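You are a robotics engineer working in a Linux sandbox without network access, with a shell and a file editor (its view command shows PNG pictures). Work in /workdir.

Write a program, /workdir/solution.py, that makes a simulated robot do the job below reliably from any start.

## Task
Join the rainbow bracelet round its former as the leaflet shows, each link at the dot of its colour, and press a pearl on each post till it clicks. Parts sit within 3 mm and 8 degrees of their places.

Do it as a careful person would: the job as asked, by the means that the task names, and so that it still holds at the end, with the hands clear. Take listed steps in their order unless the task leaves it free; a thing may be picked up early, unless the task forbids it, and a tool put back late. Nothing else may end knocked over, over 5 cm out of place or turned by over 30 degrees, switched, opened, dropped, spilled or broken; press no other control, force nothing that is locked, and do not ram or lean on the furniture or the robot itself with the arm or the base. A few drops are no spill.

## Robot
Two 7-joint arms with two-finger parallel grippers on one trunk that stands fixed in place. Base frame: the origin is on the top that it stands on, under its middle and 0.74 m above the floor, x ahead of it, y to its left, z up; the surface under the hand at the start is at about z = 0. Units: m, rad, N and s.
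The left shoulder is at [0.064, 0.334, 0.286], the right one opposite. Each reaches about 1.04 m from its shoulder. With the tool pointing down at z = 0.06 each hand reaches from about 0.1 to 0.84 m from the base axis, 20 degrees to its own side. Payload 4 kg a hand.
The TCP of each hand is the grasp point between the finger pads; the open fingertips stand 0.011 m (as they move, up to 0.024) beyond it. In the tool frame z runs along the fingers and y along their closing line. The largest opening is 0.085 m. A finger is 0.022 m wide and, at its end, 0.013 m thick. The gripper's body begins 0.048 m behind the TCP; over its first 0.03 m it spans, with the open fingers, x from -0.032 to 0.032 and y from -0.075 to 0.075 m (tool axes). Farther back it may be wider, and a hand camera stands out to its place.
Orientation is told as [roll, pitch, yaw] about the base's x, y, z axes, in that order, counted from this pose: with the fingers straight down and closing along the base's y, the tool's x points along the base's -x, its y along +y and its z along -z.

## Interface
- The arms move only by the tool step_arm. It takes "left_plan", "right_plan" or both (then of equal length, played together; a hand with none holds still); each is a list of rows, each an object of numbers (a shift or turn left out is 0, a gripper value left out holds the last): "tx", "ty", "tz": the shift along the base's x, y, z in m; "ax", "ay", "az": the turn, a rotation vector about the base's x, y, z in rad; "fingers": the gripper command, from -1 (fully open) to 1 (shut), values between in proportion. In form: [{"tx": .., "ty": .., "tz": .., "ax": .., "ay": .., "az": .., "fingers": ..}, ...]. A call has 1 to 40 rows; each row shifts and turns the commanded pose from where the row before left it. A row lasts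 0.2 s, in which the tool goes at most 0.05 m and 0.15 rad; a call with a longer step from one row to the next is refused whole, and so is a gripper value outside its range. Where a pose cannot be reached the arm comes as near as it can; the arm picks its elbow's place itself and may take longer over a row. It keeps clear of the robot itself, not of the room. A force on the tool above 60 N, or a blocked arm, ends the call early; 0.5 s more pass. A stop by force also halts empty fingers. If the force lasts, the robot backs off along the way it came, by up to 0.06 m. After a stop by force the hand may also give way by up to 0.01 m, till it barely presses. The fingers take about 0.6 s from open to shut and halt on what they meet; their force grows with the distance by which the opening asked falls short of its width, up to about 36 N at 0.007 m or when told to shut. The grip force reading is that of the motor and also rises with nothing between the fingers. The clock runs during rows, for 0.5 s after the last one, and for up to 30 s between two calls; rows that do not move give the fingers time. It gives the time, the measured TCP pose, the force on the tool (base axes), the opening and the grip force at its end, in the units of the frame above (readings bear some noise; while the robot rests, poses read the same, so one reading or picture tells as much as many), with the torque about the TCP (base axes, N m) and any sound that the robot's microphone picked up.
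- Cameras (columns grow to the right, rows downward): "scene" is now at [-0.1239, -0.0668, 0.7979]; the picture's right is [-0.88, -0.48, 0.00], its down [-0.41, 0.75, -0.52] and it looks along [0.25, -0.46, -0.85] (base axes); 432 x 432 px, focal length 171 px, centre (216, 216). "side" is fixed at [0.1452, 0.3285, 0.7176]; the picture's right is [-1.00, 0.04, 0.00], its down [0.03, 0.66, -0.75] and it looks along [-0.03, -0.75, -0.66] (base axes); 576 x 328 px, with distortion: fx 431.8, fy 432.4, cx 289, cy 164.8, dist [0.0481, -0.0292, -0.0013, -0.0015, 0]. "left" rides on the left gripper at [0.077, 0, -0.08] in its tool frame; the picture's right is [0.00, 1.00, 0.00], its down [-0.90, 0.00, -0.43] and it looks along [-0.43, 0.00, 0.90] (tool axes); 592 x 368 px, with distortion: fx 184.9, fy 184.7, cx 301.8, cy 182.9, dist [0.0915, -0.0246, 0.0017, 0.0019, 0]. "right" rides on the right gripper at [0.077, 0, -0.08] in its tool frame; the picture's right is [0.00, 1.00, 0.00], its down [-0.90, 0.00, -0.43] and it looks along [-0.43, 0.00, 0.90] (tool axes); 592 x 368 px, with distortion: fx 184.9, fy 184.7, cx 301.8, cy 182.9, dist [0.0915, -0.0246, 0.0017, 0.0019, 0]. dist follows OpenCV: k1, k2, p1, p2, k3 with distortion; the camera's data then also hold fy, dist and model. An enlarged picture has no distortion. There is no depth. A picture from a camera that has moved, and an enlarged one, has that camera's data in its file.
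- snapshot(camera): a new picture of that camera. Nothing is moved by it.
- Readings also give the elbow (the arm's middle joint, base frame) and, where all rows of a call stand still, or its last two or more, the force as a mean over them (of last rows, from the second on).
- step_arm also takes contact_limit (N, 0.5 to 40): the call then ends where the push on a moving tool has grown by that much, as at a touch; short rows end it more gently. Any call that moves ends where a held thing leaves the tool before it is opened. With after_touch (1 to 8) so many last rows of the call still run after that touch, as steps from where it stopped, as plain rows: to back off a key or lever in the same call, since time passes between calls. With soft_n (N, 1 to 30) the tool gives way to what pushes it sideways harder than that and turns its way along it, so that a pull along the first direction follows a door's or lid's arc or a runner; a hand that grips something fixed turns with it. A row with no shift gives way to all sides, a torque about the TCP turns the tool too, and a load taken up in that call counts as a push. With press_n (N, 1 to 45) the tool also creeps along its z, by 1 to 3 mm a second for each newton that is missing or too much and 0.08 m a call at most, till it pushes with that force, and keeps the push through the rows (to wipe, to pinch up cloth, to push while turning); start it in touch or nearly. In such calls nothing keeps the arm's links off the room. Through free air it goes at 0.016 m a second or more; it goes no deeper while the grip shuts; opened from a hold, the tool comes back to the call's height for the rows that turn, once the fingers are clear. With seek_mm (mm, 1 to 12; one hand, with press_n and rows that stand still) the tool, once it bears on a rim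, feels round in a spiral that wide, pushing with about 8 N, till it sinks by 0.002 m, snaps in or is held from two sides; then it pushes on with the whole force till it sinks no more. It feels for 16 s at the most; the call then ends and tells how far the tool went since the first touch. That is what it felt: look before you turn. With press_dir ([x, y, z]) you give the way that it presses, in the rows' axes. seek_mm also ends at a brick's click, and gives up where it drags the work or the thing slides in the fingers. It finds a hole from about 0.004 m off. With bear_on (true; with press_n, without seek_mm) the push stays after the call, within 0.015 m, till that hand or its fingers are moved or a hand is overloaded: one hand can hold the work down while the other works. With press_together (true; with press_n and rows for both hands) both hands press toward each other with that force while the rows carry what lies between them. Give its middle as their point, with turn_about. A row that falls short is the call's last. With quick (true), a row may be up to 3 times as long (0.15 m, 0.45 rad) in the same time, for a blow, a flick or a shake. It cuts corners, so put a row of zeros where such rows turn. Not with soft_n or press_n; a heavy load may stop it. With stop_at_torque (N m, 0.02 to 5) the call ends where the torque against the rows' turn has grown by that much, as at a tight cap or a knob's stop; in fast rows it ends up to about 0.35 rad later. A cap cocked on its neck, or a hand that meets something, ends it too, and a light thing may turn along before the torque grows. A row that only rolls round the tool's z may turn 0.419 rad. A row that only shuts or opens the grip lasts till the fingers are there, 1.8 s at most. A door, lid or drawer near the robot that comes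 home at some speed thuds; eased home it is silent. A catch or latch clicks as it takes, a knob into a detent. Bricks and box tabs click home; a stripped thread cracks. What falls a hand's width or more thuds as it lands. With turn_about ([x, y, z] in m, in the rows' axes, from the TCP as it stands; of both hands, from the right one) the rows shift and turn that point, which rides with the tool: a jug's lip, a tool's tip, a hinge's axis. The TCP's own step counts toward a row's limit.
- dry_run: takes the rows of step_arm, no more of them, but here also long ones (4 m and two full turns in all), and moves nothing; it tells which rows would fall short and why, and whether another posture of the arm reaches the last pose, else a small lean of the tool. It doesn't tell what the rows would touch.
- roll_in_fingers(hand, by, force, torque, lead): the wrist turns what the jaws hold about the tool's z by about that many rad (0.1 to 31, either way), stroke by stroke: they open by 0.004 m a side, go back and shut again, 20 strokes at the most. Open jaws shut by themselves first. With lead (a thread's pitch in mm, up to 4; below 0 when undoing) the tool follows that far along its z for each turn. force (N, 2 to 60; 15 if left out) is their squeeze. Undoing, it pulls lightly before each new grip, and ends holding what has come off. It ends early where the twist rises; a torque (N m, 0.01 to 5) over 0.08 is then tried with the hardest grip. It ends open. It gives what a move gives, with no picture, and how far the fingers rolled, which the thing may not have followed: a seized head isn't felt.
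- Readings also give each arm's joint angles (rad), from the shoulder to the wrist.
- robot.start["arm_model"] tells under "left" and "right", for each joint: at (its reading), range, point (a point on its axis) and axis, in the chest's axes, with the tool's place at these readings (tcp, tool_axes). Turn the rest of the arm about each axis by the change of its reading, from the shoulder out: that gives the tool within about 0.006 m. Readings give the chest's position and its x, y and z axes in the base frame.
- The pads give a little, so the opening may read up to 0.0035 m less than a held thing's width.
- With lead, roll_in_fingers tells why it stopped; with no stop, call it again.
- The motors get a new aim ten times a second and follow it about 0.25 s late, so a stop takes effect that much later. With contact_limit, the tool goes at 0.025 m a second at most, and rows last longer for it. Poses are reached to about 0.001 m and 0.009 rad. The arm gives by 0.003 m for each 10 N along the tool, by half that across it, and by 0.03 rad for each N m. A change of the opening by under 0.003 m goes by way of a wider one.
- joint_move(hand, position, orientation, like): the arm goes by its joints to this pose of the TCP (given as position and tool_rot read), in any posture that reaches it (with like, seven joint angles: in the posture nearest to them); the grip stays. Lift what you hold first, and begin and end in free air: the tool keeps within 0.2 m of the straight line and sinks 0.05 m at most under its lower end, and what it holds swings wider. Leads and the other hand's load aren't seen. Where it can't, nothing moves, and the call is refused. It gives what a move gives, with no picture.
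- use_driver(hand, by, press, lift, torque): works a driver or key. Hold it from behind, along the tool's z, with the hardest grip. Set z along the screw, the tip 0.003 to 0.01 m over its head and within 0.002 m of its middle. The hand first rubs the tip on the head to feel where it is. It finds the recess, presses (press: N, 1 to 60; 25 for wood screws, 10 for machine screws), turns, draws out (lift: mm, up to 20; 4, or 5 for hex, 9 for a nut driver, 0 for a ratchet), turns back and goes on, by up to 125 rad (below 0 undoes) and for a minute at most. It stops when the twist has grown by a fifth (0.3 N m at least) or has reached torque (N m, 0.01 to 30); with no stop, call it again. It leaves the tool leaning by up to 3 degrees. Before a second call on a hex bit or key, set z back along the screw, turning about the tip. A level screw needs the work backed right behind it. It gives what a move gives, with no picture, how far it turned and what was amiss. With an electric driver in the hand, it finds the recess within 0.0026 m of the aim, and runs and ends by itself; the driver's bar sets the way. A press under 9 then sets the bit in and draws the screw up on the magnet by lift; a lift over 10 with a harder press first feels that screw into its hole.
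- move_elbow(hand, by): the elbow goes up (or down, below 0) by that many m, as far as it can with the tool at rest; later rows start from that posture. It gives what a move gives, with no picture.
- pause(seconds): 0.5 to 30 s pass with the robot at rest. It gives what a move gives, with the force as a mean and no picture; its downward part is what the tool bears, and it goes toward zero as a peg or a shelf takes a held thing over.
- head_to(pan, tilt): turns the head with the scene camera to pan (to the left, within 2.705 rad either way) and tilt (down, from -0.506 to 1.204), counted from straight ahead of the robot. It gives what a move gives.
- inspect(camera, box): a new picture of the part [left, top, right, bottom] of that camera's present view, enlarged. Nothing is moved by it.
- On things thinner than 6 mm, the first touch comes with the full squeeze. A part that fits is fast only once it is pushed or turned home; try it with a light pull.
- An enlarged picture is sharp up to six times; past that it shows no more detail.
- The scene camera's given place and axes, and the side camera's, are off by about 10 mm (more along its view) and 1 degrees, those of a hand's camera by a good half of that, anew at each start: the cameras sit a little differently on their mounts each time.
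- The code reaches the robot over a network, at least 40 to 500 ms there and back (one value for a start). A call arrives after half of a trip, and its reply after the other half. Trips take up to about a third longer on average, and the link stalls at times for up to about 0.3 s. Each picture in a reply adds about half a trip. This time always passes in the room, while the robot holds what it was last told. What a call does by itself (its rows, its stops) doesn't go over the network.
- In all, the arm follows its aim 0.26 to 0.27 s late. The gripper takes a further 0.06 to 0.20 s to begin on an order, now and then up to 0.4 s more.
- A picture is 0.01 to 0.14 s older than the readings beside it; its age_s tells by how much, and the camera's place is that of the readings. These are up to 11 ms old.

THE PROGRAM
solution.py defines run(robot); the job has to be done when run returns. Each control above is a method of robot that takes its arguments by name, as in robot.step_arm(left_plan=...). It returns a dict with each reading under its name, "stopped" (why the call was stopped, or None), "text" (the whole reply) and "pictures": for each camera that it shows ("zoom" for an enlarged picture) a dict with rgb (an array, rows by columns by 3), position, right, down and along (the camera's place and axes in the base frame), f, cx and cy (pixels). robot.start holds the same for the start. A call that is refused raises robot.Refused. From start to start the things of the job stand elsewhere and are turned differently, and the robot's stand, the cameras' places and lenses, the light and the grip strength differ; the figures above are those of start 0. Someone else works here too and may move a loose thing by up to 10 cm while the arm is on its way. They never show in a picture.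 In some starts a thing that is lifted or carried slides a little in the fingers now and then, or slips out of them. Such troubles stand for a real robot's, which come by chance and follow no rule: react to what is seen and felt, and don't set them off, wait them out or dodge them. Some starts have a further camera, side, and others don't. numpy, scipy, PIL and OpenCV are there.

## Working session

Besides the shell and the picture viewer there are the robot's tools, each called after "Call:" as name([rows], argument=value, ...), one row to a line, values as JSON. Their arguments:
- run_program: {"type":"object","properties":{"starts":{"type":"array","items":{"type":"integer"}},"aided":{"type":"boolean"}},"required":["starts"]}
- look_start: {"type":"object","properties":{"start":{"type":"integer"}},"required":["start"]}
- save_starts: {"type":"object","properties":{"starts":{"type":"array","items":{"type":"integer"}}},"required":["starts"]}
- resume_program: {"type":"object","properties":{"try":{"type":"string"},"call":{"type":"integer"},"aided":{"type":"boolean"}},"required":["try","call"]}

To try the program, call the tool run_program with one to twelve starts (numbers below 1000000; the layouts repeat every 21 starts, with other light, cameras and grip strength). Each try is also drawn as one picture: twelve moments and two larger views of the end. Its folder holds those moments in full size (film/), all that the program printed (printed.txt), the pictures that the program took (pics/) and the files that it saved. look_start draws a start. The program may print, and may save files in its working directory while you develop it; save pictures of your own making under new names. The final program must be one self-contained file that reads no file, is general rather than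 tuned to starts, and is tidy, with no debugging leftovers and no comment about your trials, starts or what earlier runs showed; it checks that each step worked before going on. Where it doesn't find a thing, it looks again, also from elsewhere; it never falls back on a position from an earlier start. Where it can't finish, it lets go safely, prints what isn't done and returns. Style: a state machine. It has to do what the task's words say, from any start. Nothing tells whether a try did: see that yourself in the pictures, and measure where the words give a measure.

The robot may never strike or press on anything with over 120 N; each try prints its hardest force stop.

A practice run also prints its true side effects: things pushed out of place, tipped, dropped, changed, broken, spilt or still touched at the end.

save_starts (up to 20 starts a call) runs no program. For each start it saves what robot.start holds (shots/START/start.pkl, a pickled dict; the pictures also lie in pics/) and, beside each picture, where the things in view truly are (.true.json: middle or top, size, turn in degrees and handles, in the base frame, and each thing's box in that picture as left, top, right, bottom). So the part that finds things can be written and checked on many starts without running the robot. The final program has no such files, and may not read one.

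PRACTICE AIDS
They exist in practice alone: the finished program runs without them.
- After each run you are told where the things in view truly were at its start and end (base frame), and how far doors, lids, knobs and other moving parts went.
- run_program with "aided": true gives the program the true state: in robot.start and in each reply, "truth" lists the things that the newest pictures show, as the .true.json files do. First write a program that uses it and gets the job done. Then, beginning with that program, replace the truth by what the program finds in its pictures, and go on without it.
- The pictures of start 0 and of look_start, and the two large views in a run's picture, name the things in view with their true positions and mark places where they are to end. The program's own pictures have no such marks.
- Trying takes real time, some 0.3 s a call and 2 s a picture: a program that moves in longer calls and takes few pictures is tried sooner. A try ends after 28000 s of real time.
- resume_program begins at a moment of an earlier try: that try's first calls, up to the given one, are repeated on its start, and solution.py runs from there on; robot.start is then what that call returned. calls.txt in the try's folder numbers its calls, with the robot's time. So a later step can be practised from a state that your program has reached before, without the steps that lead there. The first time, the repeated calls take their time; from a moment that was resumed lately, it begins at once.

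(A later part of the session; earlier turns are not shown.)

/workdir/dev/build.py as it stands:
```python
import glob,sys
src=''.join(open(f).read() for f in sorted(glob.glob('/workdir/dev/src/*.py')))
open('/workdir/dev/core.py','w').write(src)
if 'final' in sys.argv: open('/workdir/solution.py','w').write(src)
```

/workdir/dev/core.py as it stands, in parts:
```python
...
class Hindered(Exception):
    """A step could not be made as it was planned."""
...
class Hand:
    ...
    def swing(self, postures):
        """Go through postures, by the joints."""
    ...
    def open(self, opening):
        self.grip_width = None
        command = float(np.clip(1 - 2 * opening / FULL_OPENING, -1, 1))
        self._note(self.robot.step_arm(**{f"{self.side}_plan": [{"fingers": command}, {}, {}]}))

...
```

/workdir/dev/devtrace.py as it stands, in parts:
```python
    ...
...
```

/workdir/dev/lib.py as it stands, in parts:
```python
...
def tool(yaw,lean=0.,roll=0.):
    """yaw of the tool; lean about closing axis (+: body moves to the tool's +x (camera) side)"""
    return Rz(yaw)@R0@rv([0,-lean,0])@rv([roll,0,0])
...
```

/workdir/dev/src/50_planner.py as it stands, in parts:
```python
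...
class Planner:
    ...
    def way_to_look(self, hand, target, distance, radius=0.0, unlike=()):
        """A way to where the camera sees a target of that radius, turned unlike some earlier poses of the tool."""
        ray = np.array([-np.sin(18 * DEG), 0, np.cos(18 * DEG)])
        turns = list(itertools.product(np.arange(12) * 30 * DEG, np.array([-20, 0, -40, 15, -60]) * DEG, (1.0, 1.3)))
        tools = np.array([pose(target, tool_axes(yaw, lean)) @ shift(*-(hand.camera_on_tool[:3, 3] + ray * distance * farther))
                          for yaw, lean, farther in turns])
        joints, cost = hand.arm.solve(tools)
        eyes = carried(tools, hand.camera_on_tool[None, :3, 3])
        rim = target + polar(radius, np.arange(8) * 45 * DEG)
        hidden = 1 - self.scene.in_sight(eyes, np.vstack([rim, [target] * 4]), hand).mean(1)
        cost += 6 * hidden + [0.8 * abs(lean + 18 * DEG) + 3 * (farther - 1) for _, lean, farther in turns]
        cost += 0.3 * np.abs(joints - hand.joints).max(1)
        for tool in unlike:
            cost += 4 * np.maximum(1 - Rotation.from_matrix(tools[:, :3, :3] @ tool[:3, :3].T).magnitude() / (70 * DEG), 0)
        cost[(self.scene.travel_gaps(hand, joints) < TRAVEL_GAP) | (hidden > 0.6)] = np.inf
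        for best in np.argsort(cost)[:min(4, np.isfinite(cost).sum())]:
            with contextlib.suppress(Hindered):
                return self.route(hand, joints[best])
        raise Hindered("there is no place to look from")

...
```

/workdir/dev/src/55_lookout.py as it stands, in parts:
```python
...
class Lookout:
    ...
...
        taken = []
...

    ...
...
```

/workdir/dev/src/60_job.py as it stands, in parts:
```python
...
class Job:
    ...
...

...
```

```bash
                self.robot.head_to(pan=pan, tilt=tilt_down)
                place = spot_former(self.head_view())
        return place

    def views_round(self, hand, target, distances, radius):
        """Bring the camera to one viewpoint after another, each turned unlike those before."""
        taken = []
        for distance in distances:
            hand.swing(self.planner.way_to_look(hand, target, distance, radius, taken))
            taken.append(hand.pose)
            yield distance

    def calibrate(self, hand, centre):
        """Measure how the hand's camera sits, and the former's pose as that camera tells it; None if that fails."""
        scene, sightings, overviews, centre = self.scene, [], [self.head_view()], centre.copy()
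        for distance in self.views_round(hand, centre, (0.4, 0.19, 0.19, 0.19, 0.4, 0.22, 0.4, 0.25), 0.06):
            view = hand.look(centre, 0.16 if sightings else 0.22)
            found = find_former(view)
            if found:
                former = found[0]
                sightings.append((view, found[1]))
                centre[:] = former[:3, 3]
            if distance > 0.3:
                overviews.append(hand.look())
            if scene.leaflet is None and sightings:
                scene.leaflet = find_leaflet(overviews, centre)
            if len(sightings) >= 4 and distance > 0.3:
                hand.mount, former, misfit = calibrate(sightings, former)
                if misfit < 0.7:
                    for view in overviews[1:]:
                        view.remount(hand.mount)
                    if not any(other.calibrated for other in scene.hands):
                        scene.leaflet = find_leaflet(overviews, centre)
                    hand.calibrated = True
                    return former
        return None

    def search(self, hand, wanted):
        """Look for all parts whose places aren't known; look farther afield as long as none of those wanted is found."""
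        scene = self.scene
        afield = [scene.centre + polar(0.22, angle) for angle in np.arange(6) * 60 * DEG]
        for target, distances in [(scene.centre, (0.4, 0.4, 0.4))] + [(target, (0.3, 0.3)) for target in afield]:
            with contextlib.suppress(Hindered):
                for _ in self.views_round(hand, target, distances, 0.15):
                    self.survey(hand)
                    if all(part.pose is not None for part in scene.parts):
                        return
            if any(part.pose is not None for part in wanted):
                return

    def survey(self, hand):
        """Note the bare table and the parts that can be seen from here."""
        scene, view = self.scene, hand.look()
        table = table_mask(view, scene.centre)
        self.note_bare_table(view, table)

        def plausible(points):
            known = [part.middle for part in scene.known_parts] + list(dot_places(scene.former))
            return [point for point in points if norm(point - scene.centre) < 0.6 and norm(point - known).min() > 7 * MM
                    and scene.in_sight(view.eye, point, hand)]

        fallen = []
        for kind in (*RING_COLOURS, "pearl"):
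            missing = [part for part in scene.parts if part.kind == kind and part.pose is None]
            points = plausible(spot_pearls(view) if kind == "pearl" else spot_links(view, kind)) if missing else []
            for point in points[:len(missing) + 2]:
                if missing:
                    close = hand.look(point, 0.09)
                    fit, standing = self.identify(close, kind, point)
                    if fit.score > GOOD_FIT:
                        part = missing.pop()
                        part.pose = fit.pose
                        fallen += [] if standing else [part]
        for part in fallen:
            self.examine(hand, part)

    def note_bare_table(self, view, table):
        scene, steps = self.scene, np.arange(-0.3, 0.301, 0.02)
        spots = np.array([(x, y, 0) for x in steps for y in steps]) + (*scene.centre[:2], scene.table)
        round_about = np.vstack([polar(radius, np.arange(12) * 30 * DEG) for radius in (0.01, 0.03, 0.05)])
        bare = View.sample(table, view.project(spots[:, None] + round_about)).mean(1) > 0.97
        scene.bare_table = np.vstack([scene.bare_table, spots[bare]])

    def identify(self, view, kind, point):
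        """The pose of a part that is seen near a point, and whether it plainly stands upright on table or felt."""
        scene = self.scene
        aside = norm((point - scene.centre)[:2]) > DISC_RADIUS + 0.01
        ground = View.sample(view.hsv[..., 2], view.project(point * [1, 1, 0] + polar(0.014, np.arange(12) * 30 * DEG)))
        if kind == "pearl":
            white = View.sample(view.hsv[..., 2], view.project(point)[None])[0]
            on_felt = np.median(ground) < 0.55 * white
            floor = scene.table + (FELT_HEIGHT * on_felt if aside else DISC_HEIGHT)
            middle = view.on_plane(view.project(point), floor + PEARL.middle[2])
            return fit_shape([view], kind, shift(*middle - PEARL.middle), (3, 3, 0.3, 0.4, 0.4, 0.1)), aside and on_felt
        guesses = link_guesses(view, kind, point, scene.table + DISC_HEIGHT * (not aside))
        upright = best_fit(fit_shape([view], kind, guess, ON_LEVEL_GROUND) for guess in guesses[:2])
        if upright.score > 0.62:
            return upright, aside
        return best_fit(fit_shape([view], kind, guess, ANYHOW) for guess in guesses), False

    def examine(self, hand, part):
        """Find out from two sides how a part lies that may have fallen over."""
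        point, part.pose = part.middle, None
        views = [hand.look(point, 0.07) for _ in self.views_round(hand, point, (0.2, 0.2), 0.02)]
        if part.shape is PEARL:
            turns = [np.eye(4), turn(x=180 * DEG)] + [turn(z=yaw) @ turn(y=90 * DEG) for yaw in np.arange(8) * 45 * DEG]
            guesses = [shift(*point) @ turned @ shift(*-PEARL.middle) for turned in turns]
        else:
            guesses = [guess for view in views for guess in link_guesses(view, part.kind, point, point[2] - LINK_HEIGHT / 2)]
        fit = best_fit(fit_shape(views, part.kind, guess, ANYHOW, others=self.scene.known_parts) for guess in guesses)
        part.pose = fit.pose if fit.score > GOOD_FIT else None

    def find_again(self, hand, part):
        """The part's pose, as seen from right over it; None if it is no longer there."""
        view = hand.look(part.middle, 0.07)
        others = [other for other in self.scene.known_parts if other is not part]
        freedom = (3, 3, 0.3, 0.4, 0.4, 0.1) if part.shape is PEARL else ON_LEVEL_GROUND
        fit = fit_shape([view], part.kind, part.pose, freedom, (2.5,) + WIDE_SEARCH, others)
        return fit.pose if fit.score > GOOD_FIT else None

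    def find_in_fingers(self, hand, part, held):
        """The part's pose in the tool frame; None if it isn't seen there."""
        view = hand.look(apply(hand.pose @ held, part.shape.middle), 0.06)
        axes = view.tool[:3, :3]
        fit = fit_shape([view], part.kind, view.tool @ held, IN_FINGERS, NARROW_SEARCH, axes=axes)
        if fit.score < 0.72:
            middle = apply(held, part.shape.middle)
            slides = [shift(*middle + (x * MM, 0, z * MM)) @ turn(y=angle * DEG) @ shift(*-middle) @ held
                      for x, z, angle in itertools.product((0, -3, 3), (0, 3), (0, -14, 14))]
            slid = best_fit(fit_shape([view], part.kind, view.tool @ slide, SLID, axes=axes) for slide in slides)
            fit = slid if slid.score > fit.score + 0.06 else fit
        return inverse(view.tool) @ fit.pose if fit.score > 0.45 else None

    def measure_seated(self, views, parts):
        """Bring the poses of parts in the bracelet up to date; return those that aren't seen there."""
        unseen = []
        for part in parts:
            others = [other for other in self.scene.known_parts if other is not part and other.seated]
            fit = fit_shape(views, part.kind, part.pose, IN_SEAT, WIDE_SEARCH[1:], others)
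            if fit.score > 0.45:
                part.pose = fit.pose
            else:
                unseen.append(part)
        return unseen
E
cat > src/60_job.py <<'E'


# ---------------------------------------------------------------- the job

CLEAR_HEIGHT = 0.34
TOUCH_FORCE, CLICK_FORCES = 4.0, (14.0, 25.0)
MOST_ATTEMPTS, MOST_TROUBLES = 12, 40
# Where a part is aimed on each further try to set it over its posts or pins.
TRIALS = np.array([(0, 0, 0), (0, 0, 0), *polar(0.9 * MM, np.array([0, 180, 90, 270]) * DEG)])

Step = namedtuple("Step", "name kind seat")


class Job:
    """The state machine. Each state is a method that does one thing, checks it, and returns the next state."""

    def __init__(self, robot):
        readings = dict(robot.start)
        self.robot, self.hands = robot, [Hand(robot, side, readings) for side in ("left", "right")]
        self.scene = Scene(self.hands)
        self.planner = Planner(self.scene)
        self.lookout = Lookout(robot, self.scene, self.planner)
        self.rough_centre, self.formers = None, {}
        self.step = self.transfer = None
        self.bracelet_views, self.shunned = [], []
        self.attempts, self.troubles, self.trial = Counter(), 0, 0

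    def run(self):
        state = self.get_ready
        while state:
            try:
                state = state()
            except (Hindered, self.robot.Refused) as trouble:
                print(f"{state.__name__}: {trouble}")
                self.troubles += 1
                state = self.recover if self.troubles < MOST_TROUBLES + 3 else None
        left = [step.name for step in self.open_steps()] if self.scene.former is not None else ["the former wasn't found"]
        print("Not done: " + ", ".join(left) if left else "The bracelet is finished.")

    @property
    def hand(self):
        """The hand at work; the other is parked."""
        return self.hands[0]

    @property
    def load(self):
        return apply(self.transfer.held, self.transfer.part.shape.corners[::3])

    def steps(self):
        """The leaflet's steps. Of the posts, those in the tightest corner get their pearls first."""
        former = self.scene.former
        posts = sorted(enumerate(pearl_seats(former), 1), key=lambda post: self.scene.tall_distance(post[1][:3, 3]).round(2))
        return ([Step(f"{colour} link", colour, seat_of(former, colour)) for colour in ("red", *LEAFLET_ORDER)]
                + [Step(f"pearl {number}", "pearl", seat) for number, seat in posts])

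    def seated_in(self, step):
        return [part for part in self.scene.known_parts
                if part.seated and part.kind == step.kind and mismatch(part, step.seat)[0] < 12 * MM]

    def open_steps(self):
        return [step for step in self.steps() if not self.seated_in(step)]

    def loose_parts(self):
        return [part for part in self.scene.parts if part.kind == self.step.kind and not part.seated]

    def seats(self):
        """The ways in which the part of this step can be left in its seat."""
        kind, seat = self.step.kind, self.scene.on_posts(self.step.kind, self.step.seat)
        if kind == "pearl":
            return [Goal(seat @ turn(z=yaw), 0.0, 0.0, True) for yaw in np.arange(12) * 30 * DEG]
        # Fingers on a hole link's ends have to let go over its neighbours; it then slides down the posts.
        return [Goal(seat, drop, 30 * drop, True) for drop in ((0.0,) if kind in POST_COLOURS else (0.0, 11.5 * MM))]

    def park(self, hand):
        hand.swing(self.planner.route(hand, np.r_[PARKED, hand.joints[6]]))

    # ---- states: getting ready

    def get_ready(self):
        """Raise both hands, find the former with the head, and park the arm that stands nearer to it."""
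        for hand in self.hands:
            if hand.pose[2, 3] < CLEAR_HEIGHT:
                hand.rise(CLEAR_HEIGHT - hand.pose[2, 3])
        self.rough_centre = self.lookout.scan_for_former()
        if self.rough_centre is None:
            for hand in self.hands:
                self.park(hand)
            self.rough_centre = self.lookout.scan_for_former()
        if self.rough_centre is None:
            return None
        self.hands.sort(key=lambda hand: -norm(hand.arm.foot - self.rough_centre))
        self.park(self.hands[1])
        return self.take_over

    def take_over(self):
        """Let the working hand measure the former, once, and see the scene as its camera does."""
        scene, hand = self.scene, self.hand
        if not hand.calibrated:
            self.formers[hand] = self.lookout.calibrate(hand, self.rough_centre)
            if not hand.calibrated:
                raise Hindered("the former's dots could not be measured")
        earlier, scene.former, self.bracelet_views = scene.former, self.formers[hand], []
        if earlier is None:
            starter = scene.links["red"]
            starter.pose, starter.seated = seat_of(scene.former, "red"), True
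            return self.choose
        for part in scene.known_parts:
            part.pose = scene.former @ inverse(earlier) @ part.pose
        return self.choose

    def change_hands(self):
        self.park(self.hand)
        self.hands.reverse()
        return self.take_over

    # ---- states: moving one part

    def choose(self):
        """Plan the next move for the first step that is still open."""
        steps = self.open_steps()
        links = [step for step in steps if step.kind != "pearl"]
        steps = [step for step in links[:1] or steps if self.attempts[step.name] < MOST_ATTEMPTS]
        if not steps or self.troubles >= MOST_TROUBLES:
            return self.check_all
        self.step = steps[0]
        self.attempts[self.step.name] += 1
        parts = sorted((part for part in self.loose_parts() if part.pose is not None),
                       key=lambda part: norm(part.middle - self.step.seat[:3, 3]))
        self.transfer = self.planner.choose(self.hands, parts, self.seats(), self.shunned) if parts else None
        if self.transfer is None:
            return self.search
        return self.approach if self.transfer.hand is self.hand else self.change_hands

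    def search(self):
        self.scene.forget_loose_parts()
        self.hand.open(FULL_OPENING)
        self.lookout.search(self.hand, self.loose_parts())
        return self.choose

    def approach(self):
        """Bring the open fingers over the part and see whether it still lies as planned."""
        hand, part = self.hand, self.transfer.part
        hand.open(self.transfer.grip.width + GRIP_PLAY)
        hand.swing(self.planner.way_over(hand, part.pose @ inverse(self.transfer.held), self.transfer.pick_joints))
        planned, part.pose = part.pose, self.lookout.find_again(hand, part)
        if part.pose is None:
            return self.search
        return self.pick if mismatch(part, planned)[0] < 3.5 * MM else self.choose

    def pick(self):
        hand, part, grip = self.hand, self.transfer.part, self.transfer.grip
        tool = part.pose @ inverse(self.transfer.held)
        over = shift(z=-6 * MM) @ self.planner.hover(hand, tool)
        if hand.feel([over, tool], TOUCH_FORCE):
            hand.grip()
            if -3 * MM < hand.opening - grip.width < 1.5 * MM:
                hand.move(self.planner.hover(hand, tool, self.load), 8 * MM)
                self.trial = 0
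                return self.carry
            hand.open(grip.width + GRIP_PLAY)
        self.shunned.append(tool)
        raise Hindered(f"the fingers did not close on the {part.kind} part as planned")

    def carry(self):
        hand, transfer = self.hand, self.transfer
        tool = shift(z=transfer.goal.drop) @ transfer.goal.pose @ inverse(transfer.held)
        hand.swing(self.planner.way_over(hand, tool, transfer.goal_joints, self.load))
        return self.align

    def align(self):
        """See how the part sits in the fingers and where the posts stand, and aim accordingly."""
        hand, scene, (_, part, grip, held, goal, *_) = self.hand, self.scene, self.transfer
        held = self.lookout.find_in_fingers(hand, part, held)
        if held is None:
            return self.let_go
        part.pose = hand.pose @ held
        if goal.is_seat and part.shape is not POST_LINK:
            view = hand.look(scene.centre + LINK_HEIGHT * UP, 0.12)
            view.screens.append(Part(part.kind, part.pose).hides)
            self.lookout.measure_seated(self.bracelet_views + [view], [scene.links[colour] for colour in POST_COLOURS])
            goal = goal._replace(pose=scene.on_posts(part.kind, goal.pose))
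        as_held = [(Hold(grip, hand.pose, 0.0), 0.0, hand.joints)]
        transfer = self.planner.transfer(hand, part, as_held, [goal], 0.0)
        if transfer:
            self.transfer = transfer
            return self.set_down
        transfer = (self.planner.transfer(hand, part, as_held, self.seats())
                    or self.planner.transfer(hand, part, as_held, self.planner.stopovers(hand, part, self.seats())))
        self.transfer = transfer or self.transfer._replace(held=held)
        return self.carry if transfer else self.let_go

    def set_down(self):
        """Lower the part by touch. How deep it gets tells whether it has gone over its posts or pins."""
        hand, held, goal = self.hand, self.transfer.held, self.transfer.goal
        tool = shift(*TRIALS[self.trial] + goal.drop * UP) @ goal.pose @ inverse(held)
        over = self.planner.hover(hand, tool, self.load)
        self.bracelet_views = []
        hand.feel([shift(z=-6 * MM) @ over, shift(z=0 if goal.drop else -4 * MM) @ tool], TOUCH_FORCE, 2.5 * MM)
        short = hand.pose[2, 3] - tool[2, 3]
        if goal.is_seat and self.step.kind == "pearl":
            done = short < 4 * MM and self.press_till_click()
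        else:
            done = short < (1.8 * MM if goal.is_seat else 4 * MM)
        if done:
            return self.release
        hand.move(over, 6 * MM)
        self.trial += 1
        return self.align if self.trial < len(TRIALS) else self.let_go

    def press_till_click(self):
        hand = self.hand
        for force in CLICK_FORCES:
            if "snap" not in hand.heard:
                hand.feel([shift(z=-force * 0.8 * MM) @ hand.aim], force, 2 * MM)
        return "snap" in hand.heard

    def release(self):
        hand, (_, part, grip, held, goal, *_) = self.hand, self.transfer
        hand.open(grip.width + RELEASE_PLAY)
        part.pose, part.seated = goal.pose, goal.is_seat
        hand.move(self.planner.hover(hand, hand.aim), 6 * MM)
        return self.inspect if goal.is_seat else self.choose

    # ---- states: checking and recovering

    def misplaced(self, views):
        """The parts of the bracelet that these pictures don't show in their seats."""
        seated = [(part, step.seat) for step in self.steps() for part in self.seated_in(step)]
        unseen = self.lookout.measure_seated(views, [part for part, _ in seated])
        return [part for part, seat in seated
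                if part in unseen or np.any(np.array(mismatch(part, seat)) > (3 * MM, 1.5 * MM))]

    def inspect(self):
        self.bracelet_views = [self.hand.look(self.scene.centre + LINK_HEIGHT * UP, 0.12)]
        return self.inspect_closely if self.transfer.part in self.misplaced(self.bracelet_views) else self.choose

    def inspect_closely(self):
        """Look at the bracelet from two sides; what isn't in its seat counts as a loose part again."""
        hand, centre = self.hand, self.scene.centre + LINK_HEIGHT * UP
        hand.open(FULL_OPENING)
        self.bracelet_views = [hand.look(centre, 0.12) for _ in self.lookout.views_round(hand, centre, (0.19, 0.19), 0.05)]
        for part in self.misplaced(self.bracelet_views):
            print(f"the {part.kind} part isn't in its seat")
            part.pose, part.seated = None, False
        return self.choose

    def recover(self):
        """After a step that failed: get the fingers free, and look at everything anew."""
        hand = self.hand
        hand.rest()
        if self.scene.former is None:
            return self.get_ready
        if not hand.calibrated:
            return self.take_over
        if hand.grip_width is not None and hand.opening > 3 * MM:
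            return self.let_go
        hand.grip_width = None
        hand.move(self.planner.hover(hand, hand.aim), 6 * MM)
        self.scene.forget_loose_parts()
        return self.inspect_closely

    def let_go(self):
        """Put whatever the fingers hold gently down on the bare table."""
        hand, part = self.hand, self.transfer.part
        hand.grip_width = hand.opening
        hand.move(self.planner.hover(hand, hand.aim, self.load), 6 * MM)
        part.pose = hand.pose @ self.transfer.held
        places = [resting(part.shape, shift(*spot - part.middle) @ part.pose, self.scene.table) for spot in self.scene.free_spots(part)]
        as_held = [(Hold(self.transfer.grip, hand.pose, 0.0), 0.0, hand.joints)]
        transfer = self.planner.transfer(hand, part, as_held, [Goal(place, 5 * MM, 0.0, False) for place in places], 0.0)
        if transfer:
            hand.swing(self.planner.way_over(hand, transfer.goal.pose @ inverse(transfer.held), transfer.goal_joints, self.load))
        hand.feel([shift(z=-hand.pose[2, 3]) @ hand.aim], TOUCH_FORCE, 3 * MM)
        hand.open(hand.opening + RELEASE_PLAY)
        return self.recover

    def check_all(self):
        """Look over the finished work once more, then take the hand away."""
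        before = len(self.open_steps())
        self.inspect_closely()
        if len(self.open_steps()) > before and self.troubles < MOST_TROUBLES:
            return self.choose
        self.hand.swing(self.planner.way_to_look(self.hand, self.scene.centre, 0.4))
        return None


def run(robot):
    Job(robot).run()
E
python3 - <<'E'
def sub(p,a,b,n=1):
    s=open(p).read(); assert s.count(a)>=1,(p,a); open(p,'w').write(s.replace(a,b) if n==0 else s.replace(a,b,n))
sub('src/10_base.py',"from collections import namedtuple","from collections import Counter, namedtuple")
sub('src/30_hand.py','''class GripLost(Exception):
    """The fingers no longer hold the part as they gripped it."""


''','')
sub('src/30_hand.py',"raise GripLost",'raise Hindered("the part has slipped from its grip")')
sub('src/30_hand.py','''        self.open(0.0)
        self.grip_width = self.opening
''','''        self.open(0.0)
        self.grip_width, self.heard = self.opening, ""
''')
sub('src/22_finding.py',"    return Fit(pose((*best[0, :2], 0), rotation(best[0, 2] * UP)), score(best[:1], 5 * MM)[0] / len(outline(0)))","    return pose((*best[0, :2], 0), rotation(best[0, 2] * UP))")
E
cat > trace.py <<'E'
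"""Development wrapper: runs core.run with logging into log.txt / data.pkl (not part of the final program)."""
import sys,time,pickle,traceback,functools
sys.path.insert(0,'/workdir/dev')
import core
from core import *
def show(T): return None if T is None else '('+' '.join(f'{x:.1f}' for x in T[:3,3]*1e3)+' | '+' '.join(f'{x:.1f}' for x in Rotation.from_matrix(T[:3,:3]).as_euler('xyz',degrees=True))+')'
def run(robot,hook=None):
    LOG=open('log.txt','w'); D=dict(views=[],fits=[]); J=[None]; calls=[0]
    def now(): return J[0].hands[0].readings['time'] if J[0] else 0
    def log(*a): print(f'{now():6.1f} c{calls[0]}',*a,file=LOG,flush=True)
    class R:
        Refused=robot.Refused; start=robot.start
        def __getattr__(s,n):
            def f(**k):
                calls[0]+=1
                try: r=getattr(robot,n)(**k)
                except robot.Refused as e: log('  REFUSED',n,str(e)[:150]); raise
                h=[l for l in r['text'].splitlines() if l.startswith('heard')]
                if r.get('stopped') or h: log('    <',n,'stopped:',str(r.get('stopped'))[:110],*h)
                return r
            return f
    def wrap(cls,name,after):
        f=getattr(cls,name)
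        @functools.wraps(f)
        def g(*a,**k):
            t=time.process_time(); r=f(*a,**k); after(r,time.process_time()-t,*a,**k); return r
        setattr(cls,name,g)
    for n in 'get_ready take_over change_hands choose search approach pick carry align set_down release inspect inspect_closely recover let_go check_all press_home nudge'.split():
        if not hasattr(Job,n): continue
        def mk(n,f):
            @functools.wraps(f)
            def g(s):
                J[0]=s; log(n.upper(),s.hand.side[0],s.step.name if s.step else '')
                if hook: hook(s,n,log)
                try: return f(s)
                except Hindered as e: log('  !! Hindered',e); raise
            return g
        setattr(Job,n,mk(n,getattr(Job,n)))
    def looked(v,dt,h,point=None,span=0):
        v.id=len(D['views']); D['views'].append(dict(png=cv2.imencode('.png',v.rgb)[1],told=v.told,focal=v.focal,centre=v.centre,dist=v.distortion,opening=h.opening,tool=v.tool,mount=h.mount,side=h.side,truth=h.readings.get('truth'),call=calls[0],time=now()))
    wrap(Hand,'look',looked)
    def fitted(r,dt,views,kind,start,freedom,spreads=None,others=(),axes=np.eye(3)):
        D['fits'].append(dict(views=[v.id for v in views],kind=kind,start=start,freedom=freedom,pose=r.pose,score=r.score,others=[(o.kind,o.pose) for o in others],by=sys._getframe(2).f_code.co_name))
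    wrap(core,'fit_shape',fitted)
    def lastfits(n0): return ' '.join(f"{f['score']:.2f}" for f in D['fits'][n0:][:8])
    mark=[0]
    def since():
        s=lastfits(mark[0]); mark[0]=len(D['fits']); return f"v{len(D['views'])-1} [{s}]"
    def rel(T): return show(inverse(J[0].scene.former)@T) if T is not None else None
    wrap(core,'calibrate',lambda r,dt,*a: log('  calibrated',np.round(r[0]*1e3,1),show(r[1]),round(r[2],2)))
    wrap(core,'find_leaflet',lambda r,dt,*a: log('  leaflet',show(r),f'{dt:.1f}s'))
    wrap(Lookout,'identify',lambda r,dt,s,v,kind,p: log('  identify',kind,show(r[0].pose),r[1],since()))
    wrap(Lookout,'examine',lambda r,dt,s,h,part: log('  examine',part.kind,show(part.pose),since()))
    wrap(Lookout,'find_again',lambda r,dt,s,h,part: log('  again',show(r),'was',show(part.pose),since()))
    def infing(r,dt,s,h,part,held):
        if r is None: return log('  in fingers: none',since())
        d=apply(r,part.shape.middle)-apply(held,part.shape.middle)
        log('  in fingers moved',np.round(d*1e3,1),np.round(difference(held,r)[1]/DEG,1),f'open {h.opening*1e3:.1f}',since())
    wrap(Lookout,'find_in_fingers',infing)
    def measured(r,dt,s,views,parts):
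        o=[]
        for p in parts:
            seat=min((st.seat for st in J[0].steps() if st.kind==p.kind),key=lambda S:norm(S[:3,3]-p.pose[:3,3])); a,b=mismatch(p,seat); o.append(f"{p.kind[:2]}{'?' if p in r else ''} {a*1e3:.1f}/{b*1e3:.1f}")
        n0=mark[0]; mark[0]=len(D['fits']); log('  ring',' '.join(o),[v.id for v in views],' '.join(f"{f['score']:.2f}" for f in D['fits'][n0:]),f'{dt:.1f}s')
    wrap(Lookout,'measure_seated',measured)
    def chosen(t,dt,*a):
        if t is None: return log('  no plan',f'{dt:.1f}s')
        pick=t.part.pose@inverse(t.held)
        log(f"  plan {t.hand.side} {'seat' if t.goal.is_seat else 'STAGE '+show(t.goal.pose)} w{t.grip.width*1e3:.0f} lean {np.degrees(np.arctan2(-pick[2,0],-pick[2,2])):.0f} drop {t.goal.drop*1e3:.0f} cost {t.cost:.2f} {dt:.1f}s")
    wrap(Planner,'choose',chosen)
    def felt(r,dt,h,goals,force,length=0):
        d=difference(goals[-1],h.pose); log(f'  feel {force} reached {r} off',np.round(d[0]*1e3,1),np.round(d[1]/DEG,1),'F',h._read('ft_force'),f'open {h.opening*1e3:.1f}')
    wrap(Hand,'feel',felt)
    wrap(Hand,'grip',lambda r,dt,h: log(f'  gripped {h.opening*1e3:.1f}'))
    try: core.run(R())
    except Exception: log(traceback.format_exc()); print(traceback.format_exc()[-600:])
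    finally:
        log('END'); pickle.dump(D,open('data.pkl','wb'))
E
mv trace.py devtrace.py; python3 build.py && python3 -c "import core" && cat > ../solution.py <<'E'
import sys; sys.path.insert(0,'/workdir/dev')
from devtrace import run
E
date
```

```text
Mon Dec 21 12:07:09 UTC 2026
```

```bash
cd /workdir/dev && cat > sub.py <<'E'
def sub(p,a,b,n=1):
    p='/workdir/dev/src/'+p if not p.endswith('devtrace.py') else '/workdir/dev/'+p
    s=open(p).read(); assert s.count(a)>=1,(p,a); open(p,'w').write(s.replace(a,b) if n==0 else s.replace(a,b,n))
E
python3 - <<'E'
from sub import sub
sub('55_lookout.py','''        for distance in distances:
            hand.swing(self.planner.way_to_look(hand, target, distance, radius, taken))
            taken.append(hand.pose)
            yield distance
''','''        for distance in distances:
            way = self.planner.way_to_look(hand, target, distance, radius, taken)
            if way:
                hand.swing(way)
                taken.append(hand.pose)
                yield distance
''')
sub('55_lookout.py','''            with contextlib.suppress(Hindered):
                for _ in self.views_round(hand, target, distances, 0.15):
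                    self.survey(hand)
                    if all(part.pose is not None for part in scene.parts):
                        return
''','''            for _ in self.views_round(hand, target, distances, 0.15):
                self.survey(hand)
                if all(part.pose is not None for part in scene.parts):
                    return
''')
sub('50_planner.py','''        raise Hindered("there is no place to look from")''','''        return None''')
sub('50_planner.py','''turned unlike some earlier poses of the tool."""''','''turned unlike earlier poses; or None."""''')
sub('60_job.py','''        self.hand.swing(self.planner.way_to_look(self.hand, self.scene.centre, 0.4))
''','''        next(self.lookout.views_round(self.hand, self.scene.centre, (0.4, 0.3), 0.0), None)
''')
E
python3 build.py && python3 -c "import core"
```

```text
(no output)
```

Call:
run_program(starts=[23,24,29,33], aided=true)

```text
start 23: the program ran to its end; ended at 743 s after 340 calls; force stops 0; side effects: none; picture: runs/020_start23/film.png
truly, at the start (base frame, m): bracelet link middle [0.223, -0.39, 0.011], turned 15.0 degrees; bracelet link middle [0.014, -0.135, 0.015], turned 44.0 degrees; bracelet link middle [0.042, -0.094, 0.011], turned -135.0 degrees; bracelet link middle [0.301, -0.371, 0.015], turned 55.0 degrees; bracelet link middle [0.417, -0.41, 0.011], turned 50.0 degrees; pearl cap middle [0.112, -0.084, 0.011], turned -37.0 degrees; pearl cap middle [0.152, -0.114, 0.011], turned -37.0 degrees; pearl cap middle [0.192, -0.144, 0.011], turned -37.0 degrees; pearl cap middle [0.232, -0.174, 0.011], turned -37.0 degrees; pearl cap middle [0.272, -0.204, 0.011], turned -37.0 degrees; pearl cap middle [0.312, -0.234, 0.011], turned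 -37.0 degrees; rainbow bracelet leaflet middle [0.408, -0.038, 0.133], turned -56.0 degrees
truly, at the end (base frame, m): bracelet link middle [0.188, -0.277, 0.023], turned -15.0 degrees; bracelet link middle [0.165, -0.301, 0.027], turned -75.0 degrees; bracelet link middle [0.132, -0.293, 0.023], turned -134.0 degrees; bracelet link middle [0.123, -0.26, 0.027], turned 165.0 degrees; bracelet link middle [0.147, -0.237, 0.023], turned 105.0 degrees; pearl cap middle [0.191, -0.259, 0.039], turned -22.0 degrees; pearl cap middle [0.13, -0.244, 0.039], turned -53.0 degrees; pearl cap middle [0.121, -0.278, 0.039], turned -83.0 degrees; pearl cap middle [0.147, -0.303, 0.039], turned 7.0 degrees; pearl cap middle [0.181, -0.294, 0.039], turned 8.0 degrees; pearl cap middle [0.165, -0.234, 0.039], turned 38.0 degrees; starter link middle [0.179, -0.245, 0.027], turned 46.0 degrees; felt pearl pad middle [0.212, -0.159, 0.003], turned -37.0 degrees; rainbow bracelet leaflet middle [0.408, -0.038, 0.133], turned -56.0 degrees
The bracelet is finished.

start 24: the program ran to its end; ended at 725 s after 307 calls; force stops 0; side effects: none; picture: runs/020_start24/film.png
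truly, at the start (base frame, m): bracelet link middle [0.211, -0.408, 0.011], turned 15.0 degrees; bracelet link middle [0.119, -0.146, 0.015], turned 66.0 degrees; bracelet link middle [0.043, -0.14, 0.011], turned -118.0 degrees; bracelet link middle [0.306, -0.4, 0.015], turned 73.0 degrees; bracelet link middle [0.251, -0.506, 0.011], turned 85.0 degrees; pearl cap middle [0.14, -0.048, 0.011], turned -49.0 degrees; pearl cap middle [0.173, -0.085, 0.011], turned -49.0 degrees; pearl cap middle [0.206, -0.123, 0.011], turned -49.0 degrees; pearl cap middle [0.239, -0.161, 0.011], turned -49.0 degrees; pearl cap middle [0.272, -0.198, 0.011], turned -49.0 degrees; pearl cap middle [0.305, -0.236, 0.011], turned -49.0 degrees; rainbow bracelet leaflet middle [0.428, -0.116, 0.133], turned -42.0 degrees; felt pearl pad middle [0.222, -0.142, 0.003], turned -49.0 degrees
truly, at the end (base frame, m): bracelet link middle [0.188, -0.278, 0.023], turned -15.0 degrees; bracelet link middle [0.164, -0.301, 0.027], turned -76.0 degrees; bracelet link middle [0.132, -0.292, 0.023], turned -135.0 degrees; bracelet link middle [0.123, -0.26, 0.027], turned 166.0 degrees; bracelet link middle [0.147, -0.237, 0.023], turned 104.0 degrees; pearl cap middle [0.19, -0.26, 0.039], turned -3.0 degrees; pearl cap middle [0.165, -0.234, 0.039], turned -64.0 degrees; pearl cap middle [0.13, -0.243, 0.039], turned 26.0 degrees; pearl cap middle [0.121, -0.278, 0.039], turned 27.0 degrees; pearl cap middle [0.146, -0.303, 0.039], turned -35.0 degrees; pearl cap middle [0.181, -0.294, 0.039], turned -64.0 degrees; starter link middle [0.179, -0.245, 0.027], turned 45.0 degrees; felt pearl pad middle [0.222, -0.142, 0.003], turned -49.0 degrees; rainbow bracelet leaflet middle [0.428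, -0.116, 0.133], turned -42.0 degrees
The bracelet is finished.

start 29: the program ran to its end; ended at 503 s after 251 calls; force stops 0; side effects: none; picture: runs/020_start29/film.png
truly, at the start (base frame, m): bracelet link middle [0.457, 0.209, 0.011], turned 178.0 degrees; bracelet link middle [0.315, -0.125, 0.015], turned -179.0 degrees; bracelet link middle [0.401, -0.165, 0.011], turned 24.0 degrees; bracelet link middle [0.406, 0.191, 0.015], turned -137.0 degrees; bracelet link middle [0.423, 0.285, 0.011], turned -145.0 degrees; pearl cap middle [0.317, -0.039, 0.011], turned 91.0 degrees; pearl cap middle [0.316, 0.011, 0.011], turned 91.0 degrees; pearl cap middle [0.315, 0.061, 0.011], turned 91.0 degrees; pearl cap middle [0.314, 0.111, 0.011], turned 91.0 degrees; pearl cap middle [0.313, 0.161, 0.011], turned 91.0 degrees; pearl cap middle [0.312, 0.211, 0.011], turned 91.0 degrees; starter link middle [0.396, 0.05, 0.027], turned -180.0 degrees; felt pearl pad middle [0.315, 0.086, 0.003], turned 91.0 degrees; rainbow bracelet leaflet middle [0.169, -0.023, 0.133], turned 89.0 degrees
truly, at the end (base frame, m): bracelet link middle [0.414, 0.079, 0.023], turned 120.0 degrees; bracelet link middle [0.447, 0.079, 0.027], turned 60.0 degrees; bracelet link middle [0.464, 0.051, 0.023], turned 0.0 degrees; bracelet link middle [0.447, 0.021, 0.027], turned -59.0 degrees; bracelet link middle [0.414, 0.021, 0.023], turned -120.0 degrees; pearl cap middle [0.43, 0.014, 0.039], turned 92.0 degrees; pearl cap middle [0.399, 0.032, 0.039], turned 30.0 degrees; pearl cap middle [0.399, 0.068, 0.039], turned 91.0 degrees; pearl cap middle [0.43, 0.086, 0.039], turned 92.0 degrees; pearl cap middle [0.461, 0.068, 0.039], turned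 31.0 degrees; pearl cap middle [0.461, 0.032, 0.039], turned 92.0 degrees; starter link middle [0.397, 0.05, 0.027], turned 180.0 degrees; sealed paste pot middle [0.0, 0.55, 0.042], turned 90.0 degrees; rainbow bracelet leaflet middle [0.169, -0.023, 0.133], turned 89.0 degrees; felt pearl pad middle [0.315, 0.086, 0.003], turned 91.0 degrees; masking tape roll middle [-0.02, 0.45, 0.012], turned 90.0 degrees
The bracelet is finished.

start 33: the program ran to its end; ended at 598 s after 337 calls; force stops 0; side effects: none; picture: runs/020_start33/film.png
truly, at the start (base frame, m): bracelet link middle [0.222, -0.489, 0.011], turned 50.0 degrees; bracelet link middle [0.116, -0.152, 0.015], turned 72.0 degrees; bracelet link middle [0.11, -0.214, 0.011], turned -135.0 degrees; bracelet link middle [0.101, -0.43, 0.015], turned 83.0 degrees; bracelet link middle [0.327, -0.564, 0.011], turned 64.0 degrees; pearl cap middle [0.246, -0.218, 0.011], turned -58.0 degrees; pearl cap middle [0.272, -0.26, 0.011], turned -58.0 degrees; pearl cap middle [0.299, -0.303, 0.011], turned -58.0 degrees; pearl cap middle [0.325, -0.345, 0.011], turned -58.0 degrees; pearl cap middle [0.352, -0.387, 0.011], turned -58.0 degrees; pearl cap middle [0.379, -0.43, 0.011], turned -58.0 degrees; rainbow bracelet leaflet middle [0.392, -0.081, 0.133], turned -40.0 degrees; felt pearl pad middle [0.312, -0.324, 0.003], turned -58.0 degrees; sealed paste pot middle [0.813, -0.389, 0.042], turned -45.0 degrees; masking tape roll middle [0.757, -0.304, 0.012], turned -45.0 degrees; starter link middle [0.179, -0.316, 0.027], turned 45.0 degrees
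truly, at the end (base frame, m): bracelet link middle [0.222, -0.489, 0.011], turned 50.0 degrees; bracelet link middle [0.116, -0.152, 0.015], turned 72.0 degrees; bracelet link middle [0.11, -0.214, 0.011], turned -135.0 degrees; bracelet link middle [0.137, -0.48, 0.015], turned 169.0 degrees; bracelet link middle [0.327, -0.564, 0.011], turned 64.0 degrees; pearl cap middle [0.246, -0.218, 0.011], turned -58.0 degrees; pearl cap middle [0.272, -0.26, 0.011], turned -58.0 degrees; pearl cap middle [0.299, -0.303, 0.011], turned -58.0 degrees; pearl cap middle [0.325, -0.345, 0.011], turned -58.0 degrees; pearl cap middle [0.352, -0.387, 0.011], turned -58.0 degrees; pearl cap middle [0.379, -0.43, 0.011], turned -58.0 degrees; starter link middle [0.179, -0.316, 0.027], turned 45.0 degrees; felt pearl pad middle [0.312, -0.324, 0.003], turned -58.0 degrees; rainbow bracelet leaflet middle [0.392, -0.081, 0.133], turned -40.0 degrees
carry: the arm fell short
carry: the arm fell short
carry: the arm fell short
carry: the arm fell short
carry: the arm fell short
Not done: blue link, yellow link, orange link, green link, purple link, pearl 5, pearl 6, pearl 4, pearl 1, pearl 2, pearl 3
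```

```bash
cd /workdir
grep -v identify runs/020_start33/log.txt | cut -c1-190 | head -70
```

```text
   0.0 c0 GET_READY l 
  11.7 c6 TAKE_OVER l 
  18.1 c12   leaflet (337.9 -147.9 0.0 | 0.0 0.0 50.2) 1.6s
  61.9 c30   calibrated [ 0.9 -4.2 -6.7  6.2 -1.4  1.4] (155.2 -339.6 12.6 | 0.0 0.0 45.1) 0.2
  61.9 c30   leaflet (336.5 -154.0 0.0 | 0.0 0.0 52.0) 2.1s
  61.9 c30 CHOOSE l 
  61.9 c30 SEARCH l blue link
  75.1 c46 CHOOSE l blue link
  75.1 c46   plan right seat w41 lean 50 drop 0 cost 3.28 1.9s
  75.1 c46 CHANGE_HANDS l blue link
 100.0 c52 TAKE_OVER r blue link
 158.8 c77   calibrated [ 0.1  0.3 -2.4  2.2  0.5  7.7] (155.8 -339.9 12.6 | 0.0 0.0 44.6) 0.12
 158.8 c77 CHOOSE r blue link
 158.8 c77   plan right seat w41 lean -60 drop 0 cost 3.11 1.1s
 158.8 c77 APPROACH r blue link
 171.3 c82   again (99.8 -432.5 -0.1 | 0.0 -0.5 82.2) was (100.1 -432.4 0.2 | -0.1 -0.1 81.8) v26 [0.86]
 171.3 c82 PICK r blue link
 175.2 c83   feel 4.0 reached True off [-0.7  0.1 -0. ] [-0.1  0.2  0.2] F [-0.3  0.2  0.4] open 53.5
 176.9 c84   gripped 40.7
 179.4 c85 CARRY r blue link
 179.4 c86   REFUSED joint_move it found no way there; nothing moved
 181.8 c87   !! Hindered the arm fell short
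 181.8 c87 RECOVER r blue link
 183.0 c88 LET_GO r blue link
 188.9 c92     < step_arm stopped: stopped in row 19 (right hand): the force on the tool changed by as much as was asked; the commanded pose now 
 193.3 c92   feel 4.0 reached False off [ 0.  -0.9 34. ] [ 0.   0.  -0.1] F [0.3 0.  1.1] open 40.7
 195.0 c93 RECOVER r blue link
 198.3 c95 INSPECT_CLOSELY r blue link
 208.5 c102   ring re 0.5/0.1 [27, 28] 0.77 0.3s
 208.5 c102 CHOOSE r blue link
 208.5 c102 SEARCH r blue link
 234.3 c123 CHOOSE r blue link
 234.3 c123   plan right seat w41 lean 50 drop 0 cost 2.55 1.1s
 234.3 c123 APPROACH r blue link
 244.4 c128   again (255.5 -401.1 0.1 | 0.3 -0.1 115.5) was (255.7 -402.3 0.2 | -0.2 0.1 115.2) v43 [0.84]
 244.4 c128 PICK r blue link
 248.5 c129   feel 4.0 reached True off [ 0.4 -0.3 -0.3] [-0.2 -0.   0.1] F [-0.5 -0.1  0. ] open 53.0
 250.2 c130   gripped 40.9
 252.7 c131 CARRY r blue link
 252.7 c132   REFUSED joint_move it found no way there; nothing moved
 255.5 c133   !! Hindered the arm fell short
 255.5 c133 RECOVER r blue link
 256.6 c134 LET_GO r blue link
 262.3 c138     < step_arm stopped: stopped in row 19 (right hand): the force on the tool changed by as much as was asked; the commanded pose now 
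 266.8 c138   feel 4.0 reached False off [-0.1  0.4 36.1] [-0.1  0.2  0.2] F [-0.3  0.2  1.4] open 40.9
 268.5 c139 RECOVER r blue link
 272.0 c141 INSPECT_CLOSELY r blue link
 292.1 c150   ring re 0.3/-0.7 [44, 45] 0.77 0.2s
 292.1 c150 CHOOSE r blue link
 292.1 c150 SEARCH r blue link
 318.4 c174 CHOOSE r blue link
 318.4 c174   plan right seat w41 lean 50 drop 0 cost 2.56 0.9s
 318.4 c174 APPROACH r blue link
 329.0 c179   again (136.9 -480.3 0.1 | 0.3 0.2 160.3) was (136.5 -480.1 0.2 | -0.2 0.0 160.1) v63 [0.83]
 329.0 c179 PICK r blue link
 332.4 c180   feel 4.0 reached True off [ 0.4  0.3 -0.1] [ 0.  -0.1 -0.1] F [ 0.4  1.4 -0.6] open 53.2
 334.1 c181   gripped 40.9
 336.5 c182 CARRY r blue link
 339.4 c184   REFUSED joint_move it found no way there; nothing moved
 340.8 c185   !! Hindered the arm fell short
 340.8 c185 RECOVER r blue link
 342.0 c186 LET_GO r blue link
 347.5 c190     < step_arm stopped: stopped in row 19 (right hand): the force on the tool changed by as much as was asked; the commanded pose now 
 351.9 c190   feel 4.0 reached False off [-0.2 -0.2 36.1] [-0.1 -0.  -0.1] F [-0.1  0.   0.4] open 40.9
 353.6 c191 RECOVER r blue link
 357.1 c193 INSPECT_CLOSELY r blue link
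 377.4 c202   ring re 0.3/0.0 [64, 65] 0.76 0.3s
 377.4 c202 CHOOSE r blue link
 377.4 c202 SEARCH r blue link
 403.4 c223 CHOOSE r blue link
```

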